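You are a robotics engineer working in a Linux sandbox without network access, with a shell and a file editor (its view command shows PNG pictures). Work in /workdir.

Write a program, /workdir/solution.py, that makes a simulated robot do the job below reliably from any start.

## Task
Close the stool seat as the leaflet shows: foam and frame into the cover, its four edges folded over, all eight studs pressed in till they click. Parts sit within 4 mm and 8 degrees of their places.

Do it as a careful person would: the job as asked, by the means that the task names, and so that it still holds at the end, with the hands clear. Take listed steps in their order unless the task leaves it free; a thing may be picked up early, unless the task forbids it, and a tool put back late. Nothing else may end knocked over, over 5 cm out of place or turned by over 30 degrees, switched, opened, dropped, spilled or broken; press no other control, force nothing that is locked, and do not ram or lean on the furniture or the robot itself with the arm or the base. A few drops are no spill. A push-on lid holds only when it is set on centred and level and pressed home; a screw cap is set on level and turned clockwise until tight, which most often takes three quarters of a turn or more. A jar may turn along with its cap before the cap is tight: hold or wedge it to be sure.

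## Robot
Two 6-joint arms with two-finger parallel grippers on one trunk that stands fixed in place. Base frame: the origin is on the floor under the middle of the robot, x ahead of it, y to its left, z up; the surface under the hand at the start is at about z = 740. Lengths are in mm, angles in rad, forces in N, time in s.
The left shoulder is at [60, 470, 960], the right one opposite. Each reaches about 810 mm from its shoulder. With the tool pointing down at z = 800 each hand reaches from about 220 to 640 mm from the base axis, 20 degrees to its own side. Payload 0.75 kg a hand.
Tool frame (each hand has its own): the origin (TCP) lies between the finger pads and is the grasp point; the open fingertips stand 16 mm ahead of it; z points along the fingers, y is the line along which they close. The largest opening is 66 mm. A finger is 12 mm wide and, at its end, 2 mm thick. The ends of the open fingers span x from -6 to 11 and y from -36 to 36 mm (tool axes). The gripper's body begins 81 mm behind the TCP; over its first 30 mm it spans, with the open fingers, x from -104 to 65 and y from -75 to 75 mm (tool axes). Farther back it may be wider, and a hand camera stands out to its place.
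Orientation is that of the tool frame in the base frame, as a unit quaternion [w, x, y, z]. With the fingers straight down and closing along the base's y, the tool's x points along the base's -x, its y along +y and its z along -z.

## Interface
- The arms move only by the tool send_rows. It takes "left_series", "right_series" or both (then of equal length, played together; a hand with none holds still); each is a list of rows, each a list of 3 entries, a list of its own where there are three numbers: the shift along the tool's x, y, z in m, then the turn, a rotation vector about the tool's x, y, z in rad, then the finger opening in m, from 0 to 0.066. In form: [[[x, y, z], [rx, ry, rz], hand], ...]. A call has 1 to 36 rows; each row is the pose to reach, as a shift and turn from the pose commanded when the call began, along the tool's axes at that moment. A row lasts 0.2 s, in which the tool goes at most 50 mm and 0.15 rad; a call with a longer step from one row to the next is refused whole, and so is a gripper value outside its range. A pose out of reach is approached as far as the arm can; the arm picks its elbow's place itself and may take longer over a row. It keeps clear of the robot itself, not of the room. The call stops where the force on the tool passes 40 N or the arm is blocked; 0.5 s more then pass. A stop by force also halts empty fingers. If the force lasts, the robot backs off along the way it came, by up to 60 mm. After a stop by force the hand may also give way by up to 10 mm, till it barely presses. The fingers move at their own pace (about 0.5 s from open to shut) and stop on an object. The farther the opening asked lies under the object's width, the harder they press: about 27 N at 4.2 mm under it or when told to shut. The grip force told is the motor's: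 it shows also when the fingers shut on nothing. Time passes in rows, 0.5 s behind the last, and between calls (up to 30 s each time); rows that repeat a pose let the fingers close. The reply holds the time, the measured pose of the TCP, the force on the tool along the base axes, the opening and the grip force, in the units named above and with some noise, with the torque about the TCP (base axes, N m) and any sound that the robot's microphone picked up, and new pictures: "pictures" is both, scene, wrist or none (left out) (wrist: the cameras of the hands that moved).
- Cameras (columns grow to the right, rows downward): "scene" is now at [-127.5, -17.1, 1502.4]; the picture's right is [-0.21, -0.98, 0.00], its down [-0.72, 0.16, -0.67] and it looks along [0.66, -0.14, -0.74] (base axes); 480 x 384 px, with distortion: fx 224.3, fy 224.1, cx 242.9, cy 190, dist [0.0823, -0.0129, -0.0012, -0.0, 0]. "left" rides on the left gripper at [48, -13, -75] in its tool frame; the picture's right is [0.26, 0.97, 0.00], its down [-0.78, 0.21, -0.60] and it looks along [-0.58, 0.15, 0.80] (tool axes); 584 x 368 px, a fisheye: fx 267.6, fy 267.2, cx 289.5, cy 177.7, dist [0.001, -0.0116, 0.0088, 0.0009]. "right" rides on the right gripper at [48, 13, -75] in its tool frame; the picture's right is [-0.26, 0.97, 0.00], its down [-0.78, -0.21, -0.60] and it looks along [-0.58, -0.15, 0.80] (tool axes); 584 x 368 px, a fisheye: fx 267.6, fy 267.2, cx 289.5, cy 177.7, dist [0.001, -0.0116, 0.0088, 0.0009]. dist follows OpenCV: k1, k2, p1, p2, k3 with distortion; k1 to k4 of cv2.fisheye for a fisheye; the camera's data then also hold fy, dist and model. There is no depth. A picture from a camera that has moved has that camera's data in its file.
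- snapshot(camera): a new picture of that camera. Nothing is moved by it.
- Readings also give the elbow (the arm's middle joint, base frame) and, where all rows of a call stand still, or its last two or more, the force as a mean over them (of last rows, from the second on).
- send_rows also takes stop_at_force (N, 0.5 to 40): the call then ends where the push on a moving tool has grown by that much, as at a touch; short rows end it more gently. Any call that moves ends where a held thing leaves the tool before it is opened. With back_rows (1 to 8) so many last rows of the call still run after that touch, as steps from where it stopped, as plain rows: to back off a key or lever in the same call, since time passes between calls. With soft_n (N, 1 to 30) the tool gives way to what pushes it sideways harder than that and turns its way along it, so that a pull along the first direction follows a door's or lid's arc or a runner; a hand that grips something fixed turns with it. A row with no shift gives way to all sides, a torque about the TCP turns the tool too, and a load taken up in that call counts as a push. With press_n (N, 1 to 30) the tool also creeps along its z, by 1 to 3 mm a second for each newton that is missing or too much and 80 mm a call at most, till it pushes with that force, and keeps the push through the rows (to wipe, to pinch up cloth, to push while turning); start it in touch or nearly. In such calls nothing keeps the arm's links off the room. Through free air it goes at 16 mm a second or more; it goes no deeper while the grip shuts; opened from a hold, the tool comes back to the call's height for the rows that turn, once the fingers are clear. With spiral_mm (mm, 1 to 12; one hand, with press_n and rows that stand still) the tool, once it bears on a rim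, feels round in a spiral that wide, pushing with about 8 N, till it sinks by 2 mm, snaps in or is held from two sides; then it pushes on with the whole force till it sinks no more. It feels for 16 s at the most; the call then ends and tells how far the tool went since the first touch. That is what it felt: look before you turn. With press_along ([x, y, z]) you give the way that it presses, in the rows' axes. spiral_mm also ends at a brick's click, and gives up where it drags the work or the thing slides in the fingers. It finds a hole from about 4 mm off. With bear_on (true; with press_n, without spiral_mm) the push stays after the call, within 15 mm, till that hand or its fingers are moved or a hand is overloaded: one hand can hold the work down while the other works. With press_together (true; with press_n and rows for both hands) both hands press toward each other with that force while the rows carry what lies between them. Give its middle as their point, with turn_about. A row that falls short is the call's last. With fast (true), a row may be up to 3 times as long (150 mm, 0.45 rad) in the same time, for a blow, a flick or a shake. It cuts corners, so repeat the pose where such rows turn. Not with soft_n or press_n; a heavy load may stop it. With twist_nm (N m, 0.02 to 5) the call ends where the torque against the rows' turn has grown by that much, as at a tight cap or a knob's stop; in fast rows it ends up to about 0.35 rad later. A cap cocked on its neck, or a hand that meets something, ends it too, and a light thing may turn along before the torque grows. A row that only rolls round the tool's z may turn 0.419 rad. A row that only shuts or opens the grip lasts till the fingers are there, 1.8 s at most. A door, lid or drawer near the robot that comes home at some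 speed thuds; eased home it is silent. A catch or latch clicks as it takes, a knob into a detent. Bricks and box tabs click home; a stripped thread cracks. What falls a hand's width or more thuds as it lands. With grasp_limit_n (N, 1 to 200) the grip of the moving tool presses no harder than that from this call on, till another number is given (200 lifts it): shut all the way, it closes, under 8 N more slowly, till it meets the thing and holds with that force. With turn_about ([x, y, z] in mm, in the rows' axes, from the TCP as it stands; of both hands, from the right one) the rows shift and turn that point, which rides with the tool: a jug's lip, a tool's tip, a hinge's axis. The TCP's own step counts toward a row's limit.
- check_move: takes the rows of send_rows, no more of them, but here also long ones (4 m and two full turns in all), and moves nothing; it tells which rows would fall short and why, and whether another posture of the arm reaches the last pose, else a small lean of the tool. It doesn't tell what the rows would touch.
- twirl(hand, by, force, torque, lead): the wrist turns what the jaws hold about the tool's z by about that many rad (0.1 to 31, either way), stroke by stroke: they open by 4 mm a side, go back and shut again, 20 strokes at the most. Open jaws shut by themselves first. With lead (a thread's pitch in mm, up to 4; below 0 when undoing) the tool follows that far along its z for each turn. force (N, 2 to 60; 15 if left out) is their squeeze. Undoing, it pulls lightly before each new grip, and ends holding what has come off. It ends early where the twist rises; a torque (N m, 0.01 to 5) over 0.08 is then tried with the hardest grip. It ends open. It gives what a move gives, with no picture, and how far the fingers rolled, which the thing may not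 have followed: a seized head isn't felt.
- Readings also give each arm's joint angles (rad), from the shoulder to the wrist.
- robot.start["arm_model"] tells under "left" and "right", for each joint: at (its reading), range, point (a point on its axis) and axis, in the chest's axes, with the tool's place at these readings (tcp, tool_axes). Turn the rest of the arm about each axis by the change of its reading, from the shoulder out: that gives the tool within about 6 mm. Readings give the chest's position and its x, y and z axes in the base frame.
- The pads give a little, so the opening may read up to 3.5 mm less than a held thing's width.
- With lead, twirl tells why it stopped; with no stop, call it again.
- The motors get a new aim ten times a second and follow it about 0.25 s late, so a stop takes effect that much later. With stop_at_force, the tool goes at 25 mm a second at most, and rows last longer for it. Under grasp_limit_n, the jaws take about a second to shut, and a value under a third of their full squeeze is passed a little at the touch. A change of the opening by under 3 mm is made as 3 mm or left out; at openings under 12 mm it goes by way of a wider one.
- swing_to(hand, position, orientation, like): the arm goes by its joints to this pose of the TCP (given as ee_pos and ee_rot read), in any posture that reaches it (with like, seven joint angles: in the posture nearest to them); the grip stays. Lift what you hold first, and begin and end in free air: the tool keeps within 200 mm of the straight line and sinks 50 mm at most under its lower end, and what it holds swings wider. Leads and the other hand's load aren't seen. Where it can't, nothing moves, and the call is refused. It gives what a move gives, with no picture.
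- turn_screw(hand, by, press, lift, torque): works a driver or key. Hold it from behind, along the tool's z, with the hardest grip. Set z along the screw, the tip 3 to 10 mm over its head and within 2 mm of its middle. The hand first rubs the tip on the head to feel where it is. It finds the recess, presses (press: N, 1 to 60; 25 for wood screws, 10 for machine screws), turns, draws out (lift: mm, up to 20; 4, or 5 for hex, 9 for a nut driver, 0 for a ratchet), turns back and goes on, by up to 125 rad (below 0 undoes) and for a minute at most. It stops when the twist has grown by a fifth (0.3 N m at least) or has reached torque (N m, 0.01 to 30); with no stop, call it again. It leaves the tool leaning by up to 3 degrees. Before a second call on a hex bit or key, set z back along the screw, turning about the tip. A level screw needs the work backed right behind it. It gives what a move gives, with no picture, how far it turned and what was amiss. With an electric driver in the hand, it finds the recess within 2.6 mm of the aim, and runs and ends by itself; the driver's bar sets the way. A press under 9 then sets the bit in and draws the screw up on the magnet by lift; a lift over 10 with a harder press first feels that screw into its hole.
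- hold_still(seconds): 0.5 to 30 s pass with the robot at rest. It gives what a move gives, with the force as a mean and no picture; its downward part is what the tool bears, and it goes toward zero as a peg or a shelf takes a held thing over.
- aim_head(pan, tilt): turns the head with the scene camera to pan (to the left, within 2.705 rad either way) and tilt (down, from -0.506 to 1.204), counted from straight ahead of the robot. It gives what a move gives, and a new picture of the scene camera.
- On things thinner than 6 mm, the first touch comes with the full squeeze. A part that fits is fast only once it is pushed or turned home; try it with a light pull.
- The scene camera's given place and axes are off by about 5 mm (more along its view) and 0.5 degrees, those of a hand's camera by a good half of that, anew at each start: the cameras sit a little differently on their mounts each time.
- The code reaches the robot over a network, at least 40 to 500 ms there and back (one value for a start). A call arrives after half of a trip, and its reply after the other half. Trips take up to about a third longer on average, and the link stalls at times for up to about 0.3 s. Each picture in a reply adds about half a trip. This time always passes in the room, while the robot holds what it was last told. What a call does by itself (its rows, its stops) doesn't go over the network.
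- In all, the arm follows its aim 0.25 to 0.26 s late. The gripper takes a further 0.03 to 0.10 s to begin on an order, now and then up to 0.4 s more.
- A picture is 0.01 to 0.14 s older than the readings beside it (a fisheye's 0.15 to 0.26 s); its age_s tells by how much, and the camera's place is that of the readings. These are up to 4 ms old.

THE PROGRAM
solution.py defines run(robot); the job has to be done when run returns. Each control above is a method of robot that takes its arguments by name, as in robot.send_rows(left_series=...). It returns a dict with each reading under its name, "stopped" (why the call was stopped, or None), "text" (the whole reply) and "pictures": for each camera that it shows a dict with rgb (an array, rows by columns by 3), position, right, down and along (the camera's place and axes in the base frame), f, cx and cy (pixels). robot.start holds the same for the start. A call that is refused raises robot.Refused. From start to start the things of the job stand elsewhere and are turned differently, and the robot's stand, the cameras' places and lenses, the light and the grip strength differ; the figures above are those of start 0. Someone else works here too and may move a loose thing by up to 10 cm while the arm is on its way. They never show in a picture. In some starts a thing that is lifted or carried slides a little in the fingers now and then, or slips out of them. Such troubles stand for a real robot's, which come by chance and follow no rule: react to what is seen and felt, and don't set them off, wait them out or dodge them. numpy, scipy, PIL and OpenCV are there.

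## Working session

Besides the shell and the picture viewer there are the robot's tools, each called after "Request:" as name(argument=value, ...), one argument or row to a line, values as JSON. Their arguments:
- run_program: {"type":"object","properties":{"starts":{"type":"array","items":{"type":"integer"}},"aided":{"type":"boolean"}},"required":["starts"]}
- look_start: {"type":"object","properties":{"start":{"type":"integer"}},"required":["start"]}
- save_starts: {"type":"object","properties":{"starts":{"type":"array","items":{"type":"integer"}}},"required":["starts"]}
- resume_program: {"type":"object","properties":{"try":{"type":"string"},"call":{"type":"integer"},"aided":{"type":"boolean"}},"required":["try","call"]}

Start 0 reads:
time_s: 0.0
left_ee_pos: [370.7, 653.3, 939.9]
left_ee_rot: [-0.016, 0.0, 1.0, -0.008]
left_force: [-0.9, 0.2, -0.1]
left_wrist_torque: [0.04, -0.01, -0.03]
left_finger_gap: 65.9
left_grasp_force: 0.0
left_joint angles: [-0.531, 0.101, 0.0, 1.854, -0.002, 1.22, -0.531]
left_elbow: [137.0, 515.2, 1251.9]
right_ee_pos: [425.9, -249.2, 998.1]
right_ee_rot: [-0.003, -0.002, 1.0, -0.003]
right_force: [0.5, 0.6, -0.7]
right_wrist_torque: [0.02, 0.04, -0.01]
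right_finger_gap: 65.9
right_grasp_force: 0.0
right_joint angles: [0.545, 0.25, 0.0, 1.449, 0.0, 1.454, 0.539]
right_elbow: [173.0, -401.9, 1236.0]
chest position: [-0.0, -0.1, 959.9]
chest axes: [[1.0, 0.0, 0.0], [0.0, 1.0, 0.0], [0.0, 0.0, 1.0]]
head pan, tilt: [-0.211, 0.834]
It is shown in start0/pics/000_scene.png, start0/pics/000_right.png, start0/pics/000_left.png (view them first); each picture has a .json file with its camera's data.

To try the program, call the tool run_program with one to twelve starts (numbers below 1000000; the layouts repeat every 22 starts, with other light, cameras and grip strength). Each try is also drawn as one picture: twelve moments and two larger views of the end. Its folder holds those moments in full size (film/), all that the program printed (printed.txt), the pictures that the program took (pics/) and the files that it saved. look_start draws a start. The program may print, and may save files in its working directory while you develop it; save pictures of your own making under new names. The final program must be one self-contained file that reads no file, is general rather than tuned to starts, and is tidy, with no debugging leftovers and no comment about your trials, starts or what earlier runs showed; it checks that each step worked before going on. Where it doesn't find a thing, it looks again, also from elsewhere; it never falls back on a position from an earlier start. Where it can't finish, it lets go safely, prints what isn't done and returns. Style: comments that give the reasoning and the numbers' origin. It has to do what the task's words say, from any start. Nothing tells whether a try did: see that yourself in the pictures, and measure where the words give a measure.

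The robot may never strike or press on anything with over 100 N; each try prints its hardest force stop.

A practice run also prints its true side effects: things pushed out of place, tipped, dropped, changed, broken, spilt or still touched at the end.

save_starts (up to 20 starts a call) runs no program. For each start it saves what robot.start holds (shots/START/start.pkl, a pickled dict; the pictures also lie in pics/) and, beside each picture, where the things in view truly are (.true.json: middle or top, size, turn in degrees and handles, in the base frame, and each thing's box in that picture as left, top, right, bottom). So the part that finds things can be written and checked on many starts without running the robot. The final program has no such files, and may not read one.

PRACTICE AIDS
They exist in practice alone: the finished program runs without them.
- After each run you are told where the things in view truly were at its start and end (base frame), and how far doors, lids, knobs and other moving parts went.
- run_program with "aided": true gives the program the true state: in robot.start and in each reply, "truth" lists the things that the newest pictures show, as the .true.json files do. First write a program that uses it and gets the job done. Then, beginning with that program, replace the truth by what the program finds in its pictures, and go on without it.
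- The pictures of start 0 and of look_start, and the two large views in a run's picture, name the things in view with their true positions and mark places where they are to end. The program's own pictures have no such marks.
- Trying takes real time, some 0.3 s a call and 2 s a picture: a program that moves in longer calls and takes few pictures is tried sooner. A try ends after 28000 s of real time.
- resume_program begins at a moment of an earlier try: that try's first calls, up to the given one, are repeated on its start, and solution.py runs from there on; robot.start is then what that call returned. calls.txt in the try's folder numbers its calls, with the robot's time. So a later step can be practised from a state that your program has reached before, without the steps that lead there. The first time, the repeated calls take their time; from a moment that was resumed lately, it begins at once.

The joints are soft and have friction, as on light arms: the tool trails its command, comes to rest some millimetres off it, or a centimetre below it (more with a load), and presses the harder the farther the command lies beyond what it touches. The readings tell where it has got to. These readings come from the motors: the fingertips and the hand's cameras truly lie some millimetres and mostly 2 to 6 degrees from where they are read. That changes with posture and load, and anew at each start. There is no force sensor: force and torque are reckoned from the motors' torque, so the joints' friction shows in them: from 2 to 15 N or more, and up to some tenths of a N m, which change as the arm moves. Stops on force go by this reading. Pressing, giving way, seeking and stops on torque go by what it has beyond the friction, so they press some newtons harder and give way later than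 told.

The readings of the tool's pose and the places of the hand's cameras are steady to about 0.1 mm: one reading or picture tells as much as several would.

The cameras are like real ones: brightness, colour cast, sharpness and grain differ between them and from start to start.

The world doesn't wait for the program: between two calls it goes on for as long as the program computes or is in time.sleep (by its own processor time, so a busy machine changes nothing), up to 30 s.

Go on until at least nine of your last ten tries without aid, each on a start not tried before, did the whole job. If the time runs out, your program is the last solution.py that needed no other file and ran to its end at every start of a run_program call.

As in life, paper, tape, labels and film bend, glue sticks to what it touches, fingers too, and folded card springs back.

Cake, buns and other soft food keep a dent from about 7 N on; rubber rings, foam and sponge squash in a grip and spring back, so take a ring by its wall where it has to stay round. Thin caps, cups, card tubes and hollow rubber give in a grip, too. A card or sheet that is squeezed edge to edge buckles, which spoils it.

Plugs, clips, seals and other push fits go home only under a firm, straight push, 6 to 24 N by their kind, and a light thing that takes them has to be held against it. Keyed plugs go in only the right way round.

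```bash
cd /workdir; ls -laR . | head -50; for f in start0/pics/*.json; do echo $f; cat $f; echo; done; nproc; free -g; python3 -V
```

```text
.:
total 16
drwxr-xr-x  4 agent agent 4096 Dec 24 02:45 .
drwxr-xr-x 22 root  root  4096 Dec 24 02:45 ..
drwxr-xr-x  2 agent agent 4096 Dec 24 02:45 pics
drwxr-xr-x  3 agent agent 4096 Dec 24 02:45 start0

./pics:
total 8
drwxr-xr-x 2 agent agent 4096 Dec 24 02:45 .
drwxr-xr-x 4 agent agent 4096 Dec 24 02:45 ..

./start0:
total 12
drwxr-xr-x 3 agent agent 4096 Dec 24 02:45 .
drwxr-xr-x 4 agent agent 4096 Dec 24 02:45 ..
drwxr-xr-x 2 agent agent 4096 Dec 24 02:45 pics

./start0/pics:
total 836
drwxr-xr-x 2 agent agent   4096 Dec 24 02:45 .
drwxr-xr-x 3 agent agent   4096 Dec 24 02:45 ..
-rw-r--r-- 1 agent agent    270 Jan  1  1970 000_left.json
-rw-r--r-- 1 agent agent 264406 Jan  1  1970 000_left.png
-rw-r--r-- 1 agent agent    271 Jan  1  1970 000_right.json
-rw-r--r-- 1 agent agent 330518 Jan  1  1970 000_right.png
-rw-r--r-- 1 agent agent    274 Jan  1  1970 000_scene.json
-rw-r--r-- 1 agent agent 237336 Jan  1  1970 000_scene.png
start0/pics/000_left.json
{"position": [325.2, 641.9, 1017.0], "right": [-0.2563, 0.9666, -0.0064], "down": [0.7946, 0.2145, 0.568], "along": [0.5504, 0.1404, -0.823], "f": 267.6, "cx": 289.5, "cy": 177.7, "fy": 267.2, "dist": [0.001, -0.0116, 0.0088, 0.0009], "model": "fisheye", "age_s": 0.245}
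start0/pics/000_right.json
{"position": [377.7, -235.1, 1072.6], "right": [0.2524, 0.9676, -0.0072], "down": [0.782, -0.1996, 0.5905], "along": [0.5699, -0.1547, -0.807], "f": 267.6, "cx": 289.5, "cy": 177.7, "fy": 267.2, "dist": [0.001, -0.0116, 0.0088, 0.0009], "model": "fisheye", "age_s": 0.21}
start0/pics/000_scene.json
{"position": [-127.5, -17.1, 1502.4], "right": [-0.2103, -0.9776, 0.0], "down": [-0.7245, 0.1558, -0.6714], "along": [0.6564, -0.1412, -0.7411], "f": 224.3, "cx": 242.9, "cy": 190.0, "fy": 224.1, "dist": [0.0823, -0.0129, -0.0012, -0.0, 0], "model": "radial", "age_s": 0.02}
2
               total        used        free      shared  buff/cache   available
Mem:               3           0           3           0           0           3
Swap:              0           0           0
Python 3.13.15
```

View /workdir/start0/pics/000_scene.png

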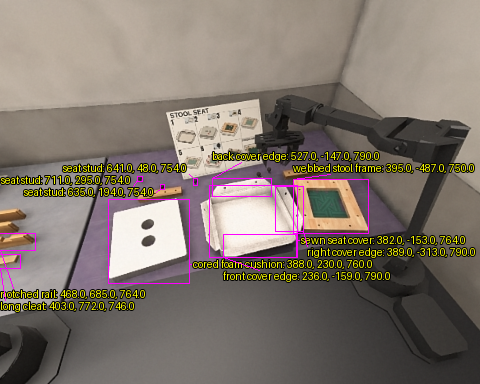

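View /workdir/start0/pics/000_right.png

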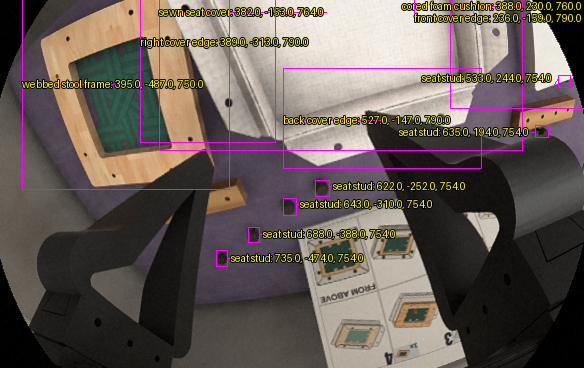

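View /workdir/start0/pics/000_left.png

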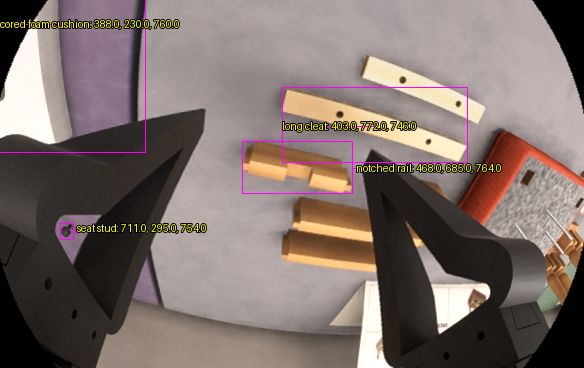

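Request:
save_starts(
  starts=[0,1,2,3,4,5,6,7,8,9,10,11,12,13,14,15,16,17,18,19],
)

```text
shots/0: start.pkl, pics/000_scene.true.json, pics/000_right.true.json, pics/000_left.true.json
shots/1: start.pkl, pics/000_scene.true.json, pics/000_right.true.json, pics/000_left.true.json
shots/2: start.pkl, pics/000_scene.true.json, pics/000_right.true.json, pics/000_left.true.json
shots/3: start.pkl, pics/000_scene.true.json, pics/000_right.true.json, pics/000_left.true.json
shots/4: start.pkl, pics/000_scene.true.json, pics/000_right.true.json, pics/000_left.true.json
shots/5: start.pkl, pics/000_scene.true.json, pics/000_right.true.json, pics/000_left.true.json
shots/6: start.pkl, pics/000_scene.true.json, pics/000_right.true.json, pics/000_left.true.json
shots/7: start.pkl, pics/000_scene.true.json, pics/000_right.true.json, pics/000_left.true.json
shots/8: start.pkl, pics/000_scene.true.json, pics/000_right.true.json, pics/000_left.true.json
shots/9: start.pkl, pics/000_scene.true.json, pics/000_right.true.json, pics/000_left.true.json
shots/10: start.pkl, pics/000_scene.true.json, pics/000_right.true.json, pics/000_left.true.json
shots/11: start.pkl, pics/000_scene.true.json, pics/000_right.true.json, pics/000_left.true.json
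shots/12: start.pkl, pics/000_scene.true.json, pics/000_right.true.json, pics/000_left.true.json
shots/13: start.pkl, pics/000_scene.true.json, pics/000_right.true.json, pics/000_left.true.json
shots/14: start.pkl, pics/000_scene.true.json, pics/000_right.true.json, pics/000_left.true.json
shots/15: start.pkl, pics/000_scene.true.json, pics/000_right.true.json, pics/000_left.true.json
shots/16: start.pkl, pics/000_scene.true.json, pics/000_right.true.json, pics/000_left.true.json
shots/17: start.pkl, pics/000_scene.true.json, pics/000_right.true.json, pics/000_left.true.json
shots/18: start.pkl, pics/000_scene.true.json, pics/000_right.true.json, pics/000_left.true.json
shots/19: start.pkl, pics/000_scene.true.json, pics/000_right.true.json, pics/000_left.true.json
```

Request:
look_start(
  start=1,
)

```text
time_s: 0.0
left_ee_pos: [346.9, 72.5, 1002.4]
left_ee_rot: [-0.004, 0.0, 1.0, 0.006]
left_force: [0.0, 0.6, -0.1]
left_wrist_torque: [-0.06, 0.0, -0.02]
left_finger_gap: 65.9
left_grasp_force: 0.2
left_joint angles: [0.946, 0.489, 0.0, 1.065, 0.0, 1.604, 0.944]
left_elbow: [172.9, 312.9, 1197.0]
right_ee_pos: [357.6, -216.3, 1038.9]
right_ee_rot: [-0.004, -0.001, 1.0, -0.004]
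right_force: [0.1, 0.1, 0.2]
right_wrist_torque: [0.01, -0.01, 0.02]
right_finger_gap: 65.9
right_grasp_force: 0.0
right_joint angles: [0.705, 0.115, 0.0, 1.497, 0.0, 1.541, 0.703]
right_elbow: [131.0, -409.1, 1250.9]
chest position: [0.0, 0.1, 960.1]
chest axes: [[1.0, 0.0, 0.0], [0.0, 1.0, 0.0], [0.0, 0.0, 1.0]]
head pan, tilt: [-0.122, 0.745]
pictures: runs/002_start1/pics/000_scene.png, runs/002_start1/pics/000_right.png, runs/002_start1/pics/000_left.png
```

```bash
cd /workdir; ls shots/0 shots/0/pics; for f in shots/0/pics/*.true.json; do echo $f; cat $f; echo; done; python3 -c "
import pickle
d=pickle.load(open('shots/0/start.pkl','rb'))
for k,v in d.items():
    if k=='pictures':
        for c,p in v.items(): print(c,{a:(b if a!='rgb' else b.shape) for a,b in p.items()})
    else: print(k,v)
"; pip list 2>/dev/null
```

```text
shots/0:
pics
start.pkl

shots/0/pics:
000_left.json
000_left.png
000_left.true.json
000_right.json
000_right.png
000_right.true.json
000_scene.json
000_scene.png
000_scene.true.json
shots/0/pics/000_left.true.json
{"time_s": 0.0, "things": [{"name": "sewn seat cover", "centre": [382.0, -153.0, 764.0], "size": [284.0, 254.0, 49.0], "yaw": -88.0, "tilt": 0, "foot_top_z": [740.0, 789.0]}, {"name": "cored foam cushion", "centre": [388.0, 230.0, 760.0], "size": [270.0, 240.0, 40.0], "yaw": 6.0, "tilt": 0, "foot_top_z": [740.0, 780.0], "box": [-14, -100, 145, 152]}, {"name": "webbed stool frame", "centre": [395.0, -487.0, 750.0], "size": [272.0, 242.0, 20.0], "yaw": -13.0, "tilt": 0, "foot_top_z": [740.0, 760.0]}, {"name": "seat stud", "centre": [641.0, 48.0, 754.0], "size": [20.0, 20.0, 28.0], "yaw": -8.0, "tilt": 0, "foot_top_z": [740.0, 768.0]}, {"name": "seat stud", "centre": [533.0, 244.0, 754.0], "size": [20.0, 20.0, 28.0], "yaw": 105.0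, "tilt": 180, "foot_top_z": [740.0, 768.0]}, {"name": "seat stud", "centre": [635.0, 194.0, 754.0], "size": [20.0, 20.0, 28.0], "yaw": 98.0, "tilt": 0, "foot_top_z": [740.0, 768.0]}, {"name": "seat stud", "centre": [711.0, 295.0, 754.0], "size": [20.0, 20.0, 28.0], "yaw": 6.0, "tilt": 0, "foot_top_z": [740.0, 768.0], "box": [60, 223, 73, 239]}, {"name": "seat stud", "centre": [688.0, -388.0, 754.0], "size": [20.0, 20.0, 28.0], "yaw": 44.0, "tilt": 0, "foot_top_z": [740.0, 768.0]}, {"name": "seat stud", "centre": [622.0, -252.0, 754.0], "size": [20.0, 20.0, 28.0], "yaw": 161.0, "tilt": 0, "foot_top_z": [740.0, 768.0]}, {"name": "seat stud", "centre": [735.0, -474.0, 754.0], "size": [20.0, 20.0, 28.0], "yaw": -68.0, "tilt": 0, "foot_top_z": [740.0, 768.0]}, {"name": "seat stud", "centre": [643.0, -310.0, 754.0], "size": [20.0, 20.0, 28.0], "yaw": 178.0, "tilt": 0, "foot_top_z": [740.0, 768.0]}, {"name": "notched rail", "centre": [468.0, 685.0, 764.0], "size": [117.0, 16.0, 48.0], "yaw": -90.0, "tilt": 0, "foot_top_z": [740.0, 788.0], "box": [242, 141, 352, 193]}, {"name": "right cover edge", "centre": [389.0, -313.0, 790.0], "handles": [[389.0, -329.0, 803.0]], "moves": "turns", "axis": [1.0, 0.04, 0.0], "pivot": [388.0, -294.0, 789.0], "now": 132.0, "shut_open": [0.0, 140.0]}, {"name": "long cleat", "centre": [403.0, 772.0, 746.0], "size": [236.0, 24.0, 12.0], "yaw": -90.0, "tilt": 0, "foot_top_z": [740.0, 752.0], "box": [282, 87, 467, 162]}, {"name": "back cover edge", "centre": [527.0, -147.0, 790.0], "handles": [[543.0, -146.0, 803.0]], "moves": "turns", "axis": [-0.04, 1.0, 0.0], "pivot": [508.0, -148.0, 789.0], "now": 132.0, "shut_open": [0.0, 140.0]}, {"name": "front cover edge", "centre": [236.0, -159.0, 790.0], "handles": [[221.0, -160.0, 803.0]], "moves": "turns",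 "axis": [0.04, -1.0, 0.0], "pivot": [256.0, -158.0, 789.0], "now": 132.0, "shut_open": [0.0, 140.0]}]}
shots/0/pics/000_right.true.json
{"time_s": 0.0, "things": [{"name": "sewn seat cover", "centre": [382.0, -153.0, 764.0], "size": [284.0, 254.0, 49.0], "yaw": -88.0, "tilt": 0, "foot_top_z": [740.0, 789.0], "box": [159, -121, 522, 150]}, {"name": "cored foam cushion", "centre": [388.0, 230.0, 760.0], "size": [270.0, 240.0, 40.0], "yaw": 6.0, "tilt": 0, "foot_top_z": [740.0, 780.0], "box": [450, -98, 589, 108]}, {"name": "webbed stool frame", "centre": [395.0, -487.0, 750.0], "size": [272.0, 242.0, 20.0], "yaw": -13.0, "tilt": 0, "foot_top_z": [740.0, 760.0], "box": [22, -24, 229, 189]}, {"name": "seat stud", "centre": [641.0, 48.0, 754.0], "size": [20.0, 20.0, 28.0], "yaw": -8.0, "tilt": 0, "foot_top_z": [740.0, 768.0]}, {"name": "seat stud", "centre": [533.0, 244.0, 754.0], "size": [20.0, 20.0, 28.0], "yaw": 105.0, "tilt": 180, "foot_top_z": [740.0, 768.0], "box": [558, 75, 570, 87]}, {"name": "seat stud", "centre": [635.0, 194.0, 754.0], "size": [20.0, 20.0, 28.0], "yaw": 98.0, "tilt": 0, "foot_top_z": [740.0, 768.0], "box": [535, 125, 548, 137]}, {"name": "seat stud", "centre": [711.0, 295.0, 754.0], "size": [20.0, 20.0, 28.0], "yaw": 6.0, "tilt": 0, "foot_top_z": [740.0, 768.0]}, {"name": "seat stud", "centre": [688.0, -388.0, 754.0], "size": [20.0, 20.0, 28.0], "yaw": 44.0, "tilt": 0, "foot_top_z": [740.0, 768.0], "box": [248, 227, 259, 242]}, {"name": "seat stud", "centre": [622.0, -252.0, 754.0], "size": [20.0, 20.0, 28.0], "yaw": 161.0, "tilt": 0, "foot_top_z": [740.0, 768.0], "box": [315, 180, 329, 196]}, {"name": "seat stud", "centre": [735.0, -474.0, 754.0], "size": [20.0, 20.0, 28.0], "yaw": -68.0, "tilt": 0, "foot_top_z": [740.0, 768.0], "box": [216, 250,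 227, 266]}, {"name": "seat stud", "centre": [643.0, -310.0, 754.0], "size": [20.0, 20.0, 28.0], "yaw": 178.0, "tilt": 0, "foot_top_z": [740.0, 768.0], "box": [283, 198, 296, 215]}, {"name": "notched rail", "centre": [468.0, 685.0, 764.0], "size": [117.0, 16.0, 48.0], "yaw": -90.0, "tilt": 0, "foot_top_z": [740.0, 788.0]}, {"name": "right cover edge", "centre": [389.0, -313.0, 790.0], "handles": [[389.0, -329.0, 803.0]], "moves": "turns", "axis": [1.0, 0.04, 0.0], "pivot": [388.0, -294.0, 789.0], "now": 132.0, "shut_open": [0.0, 140.0], "box": [140, -57, 275, 142]}, {"name": "long cleat", "centre": [403.0, 772.0, 746.0], "size": [236.0, 24.0, 12.0], "yaw": -90.0, "tilt": 0, "foot_top_z": [740.0, 752.0]}, {"name": "back cover edge", "centre": [527.0, -147.0, 790.0], "handles": [[543.0, -146.0, 803.0]], "moves": "turns", "axis": [-0.04, 1.0, 0.0], "pivot": [508.0, -148.0, 789.0], "now": 132.0, "shut_open": [0.0, 140.0], "box": [283, 68, 481, 168]}, {"name": "front cover edge", "centre": [236.0, -159.0, 790.0], "handles": [[221.0, -160.0, 803.0]], "moves": "turns", "axis": [0.04, -1.0, 0.0], "pivot": [256.0, -158.0, 789.0], "now": 132.0, "shut_open": [0.0, 140.0], "box": [190, -120, 434, -49]}]}
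shots/0/pics/000_scene.true.json
{"time_s": 0.0, "things": [{"name": "sewn seat cover", "centre": [382.0, -153.0, 764.0], "size": [284.0, 254.0, 49.0], "yaw": -88.0, "tilt": 0, "foot_top_z": [740.0, 789.0], "box": [209, 185, 297, 257]}, {"name": "cored foam cushion", "centre": [388.0, 230.0, 760.0], "size": [270.0, 240.0, 40.0], "yaw": 6.0, "tilt": 0, "foot_top_z": [740.0, 780.0], "box": [108, 199, 189, 283]}, {"name": "webbed stool frame", "centre": [395.0, -487.0, 750.0], "size": [272.0, 242.0, 20.0], "yaw": -13.0, "tilt": 0, "foot_top_z": [740.0, 760.0], "box": [293, 179, 368, 233]}, {"name": "seat stud", "centre": [641.0, 48.0, 754.0], "size": [20.0, 20.0, 28.0], "yaw": -8.0, "tilt": 0, "foot_top_z": [740.0, 768.0], "box": [193, 178, 197, 185]}, {"name": "seat stud", "centre": [533.0, 244.0, 754.0], "size": [20.0, 20.0, 28.0], "yaw": 105.0, "tilt": 180, "foot_top_z": [740.0, 768.0]}, {"name": "seat stud", "centre": [635.0, 194.0, 754.0], "size": [20.0, 20.0, 28.0], "yaw": 98.0, "tilt": 0, "foot_top_z": [740.0, 768.0], "box": [160, 184, 164, 189]}, {"name": "seat stud", "centre": [711.0, 295.0, 754.0], "size": [20.0, 20.0, 28.0], "yaw": 6.0, "tilt": 0, "foot_top_z": [740.0, 768.0], "box": [137, 176, 142, 181]}, {"name": "seat stud", "centre": [688.0, -388.0, 754.0], "size": [20.0, 20.0, 28.0], "yaw": 44.0, "tilt": 0, "foot_top_z": [740.0, 768.0]}, {"name": "seat stud", "centre": [622.0, -252.0, 754.0], "size": [20.0, 20.0, 28.0], "yaw": 161.0, "tilt": 0, "foot_top_z": [740.0, 768.0]}, {"name": "seat stud", "centre": [735.0, -474.0, 754.0], "size": [20.0, 20.0, 28.0], "yaw": -68.0, "tilt": 0, "foot_top_z": [740.0, 768.0]}, {"name": "seat stud", "centre": [643.0, -310.0, 754.0], "size": [20.0, 20.0, 28.0], "yaw": 178.0, "tilt": 0, "foot_top_z": [740.0, 768.0]}, {"name":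 "notched rail", "centre": [468.0, 685.0, 764.0], "size": [117.0, 16.0, 48.0], "yaw": -90.0, "tilt": 0, "foot_top_z": [740.0, 788.0], "box": [-8, 233, 35, 250]}, {"name": "right cover edge", "centre": [389.0, -313.0, 790.0], "handles": [[389.0, -329.0, 803.0]], "moves": "turns", "axis": [1.0, 0.04, 0.0], "pivot": [388.0, -294.0, 789.0], "now": 132.0, "shut_open": [0.0, 140.0], "box": [275, 186, 303, 231]}, {"name": "long cleat", "centre": [403.0, 772.0, 746.0], "size": [236.0, 24.0, 12.0], "yaw": -90.0, "tilt": 0, "foot_top_z": [740.0, 752.0], "box": [-9, 254, 20, 268]}, {"name": "back cover edge", "centre": [527.0, -147.0, 790.0], "handles": [[543.0, -146.0, 803.0]], "moves": "turns", "axis": [-0.04, 1.0, 0.0], "pivot": [508.0, -148.0, 789.0], "now": 132.0, "shut_open": [0.0, 140.0], "box": [212, 178, 271, 196]}, {"name": "front cover edge", "centre": [236.0, -159.0, 790.0], "handles": [[221.0, -160.0, 803.0]], "moves": "turns", "axis": [0.04, -1.0, 0.0], "pivot": [256.0, -158.0, 789.0], "now": 132.0, "shut_open": [0.0, 140.0], "box": [223, 234, 296, 257]}]}
stopped None
text time_s: 0.0
left_ee_pos: [370.7, 653.3, 939.9]
left_ee_rot: [-0.016, 0.0, 1.0, -0.008]
left_force: [-0.9, 0.2, -0.1]
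left_wrist_torque: [0.04, -0.01, -0.03]
left_finger_gap: 65.9
left_grasp_force: 0.0
left_joint angles: [-0.531, 0.101, 0.0, 1.854, -0.002, 1.22, -0.531]
left_elbow: [137.0, 515.2, 1251.9]
right_ee_pos: [425.9, -249.2, 998.1]
right_ee_rot: [-0.003, -0.002, 1.0, -0.003]
right_force: [0.5, 0.6, -0.7]
right_wrist_torque: [0.02, 0.04, -0.01]
right_finger_gap: 65.9
right_grasp_force: 0.0
right_joint angles: [0.545, 0.25, 0.0, 1.449, 0.0, 1.454, 0.539]
right_elbow: [173.0, -401.9, 1236.0]
chest position: [-0.0, -0.1, 959.9]
chest axes: [[1.0, 0.0, 0.0], [0.0, 1.0, 0.0], [0.0, 0.0, 1.0]]
head pan, tilt: [-0.211, 0.834]
time_s 0.0
left_ee_pos [370.7, 653.3, 939.9]
left_ee_rot [-0.016, 0.0, 1.0, -0.008]
left_force [-0.9, 0.2, -0.1]
left_wrist_torque [0.04, -0.01, -0.03]
left_finger_gap 65.9
left_grasp_force 0.0
left_joint angles [-0.531, 0.101, 0.0, 1.854, -0.002, 1.22, -0.531]
left_elbow [137.0, 515.2, 1251.9]
right_ee_pos [425.9, -249.2, 998.1]
right_ee_rot [-0.003, -0.002, 1.0, -0.003]
right_force [0.5, 0.6, -0.7]
right_wrist_torque [0.02, 0.04, -0.01]
right_finger_gap 65.9
right_grasp_force 0.0
right_joint angles [0.545, 0.25, 0.0, 1.449, 0.0, 1.454, 0.539]
right_elbow [173.0, -401.9, 1236.0]
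chest position [-0.0, -0.1, 959.9]
chest axes [[1.0, 0.0, 0.0], [0.0, 1.0, 0.0], [0.0, 0.0, 1.0]]
head pan, tilt [-0.211, 0.834]
scene {'position': array([-127.5,  -17.1, 1502.4]), 'right': array([-0.2103, -0.9776,  0.    ]), 'down': array([-0.7245,  0.1558, -0.6714]), 'along': array([ 0.6564, -0.1412, -0.7411]), 'f': 224.3, 'cx': 242.9, 'cy': 190.0, 'fy': 224.1, 'dist': array([ 0.0823, -0.0129, -0.0012, -0.    ,  0.    ]), 'model': 'radial', 'age_s': 0.02, 'rgb': (384, 480, 3)}
right {'position': array([ 377.7, -235.1, 1072.6]), 'right': array([ 0.2524,  0.9676, -0.0072]), 'down': array([ 0.782 , -0.1996,  0.5905]), 'along': array([ 0.5699, -0.1547, -0.807 ]), 'f': 267.6, 'cx': 289.5, 'cy': 177.7, 'fy': 267.2, 'dist': array([ 0.001 , -0.0116,  0.0088,  0.0009]), 'model': 'fisheye', 'age_s': 0.21, 'rgb': (368, 584, 3)}
left {'position': array([ 325.2,  641.9, 1017. ]), 'right': array([-0.2563,  0.9666, -0.0064]), 'down': array([0.7946, 0.2145, 0.568 ]), 'along': array([ 0.5504,  0.1404, -0.823 ]), 'f': 267.6, 'cx': 289.5, 'cy': 177.7, 'fy': 267.2, 'dist': array([ 0.001 , -0.0116,  0.0088,  0.0009]), 'model': 'fisheye', 'age_s': 0.245, 'rgb': (368, 584, 3)}
arm_model {'left': {'at': [-0.53128, 0.1021, 0.0, 1.85424, -0.00262, 1.22068, -0.5311], 'range': [[-3.05433, 3.05433], [-1.81514, 1.22173], [0.0, 0.0], [0.03491, 3.10669], [-3.05433, 3.05433], [-1.8326, 2.19911], [-3.05433, 3.05433]], 'point': [[60.0, 470.0, -48.1], [60.0, 470.0, 0.0], [60.0, 470.0, 0.0], [137.4, 515.5, 292.4], [297.2, 609.4, 217.2], [377.1, 656.3, 179.5], [373.7, 654.7, 74.9]], 'axis': [[0.0, 0.0, -1.0], [-0.5067, 0.8622, 0.0], [0.0, 0.0, 0.0], [-0.5067, 0.8622, 0.0], [-0.7989, -0.4695, 0.3761], [-0.5058, 0.8626, 0.0024], [0.0318, 0.0159, 0.9994]], 'slides': [False, False, False, False, False, False,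 False], 'tcp': [370.8, 653.2, -20.1], 'tool_axes': [[-0.9995, 0.0002, 0.031], [-0.0002, 0.9999, -0.0159], [-0.031, -0.0159, -0.9994]]}, 'right': {'at': [0.54367, 0.25045, 0.0, 1.44793, -0.00035, 1.45351, 0.53966], 'range': [[-3.05433, 3.05433], [-1.81514, 1.22173], [0.0, 0.0], [0.03491, 3.10669], [-3.05433, 3.05433], [-1.8326, 2.19911], [-3.05433, 3.05433]], 'point': [[60.0, -470.0, -48.0], [60.0, -470.0, 0.0], [60.0, -470.0, 0.0], [173.0, -401.7, 275.9], [342.8, -299.1, 250.4], [427.6, -247.8, 237.7], [426.7, -248.3, 133.0]], 'axis': [[0.0, 0.0, 1.0], [-0.5173, 0.8558, 0.0], [0.0, 0.0, 0.0], [-0.5173, 0.8558, 0.0], [0.8488, 0.5131, -0.1272], [-0.5174, 0.8558, -0.0003], [-0.0086, -0.0056, -0.9999]], 'slides': [False, False, False, False, False, False, False], 'tcp': [426.0, -248.9, 38.0], 'tool_axes': [[-1.0, -0.0034, 0.0078], [-0.0034, 1.0, -0.0056], [-0.0078, -0.0056, -1.0]]}}
```

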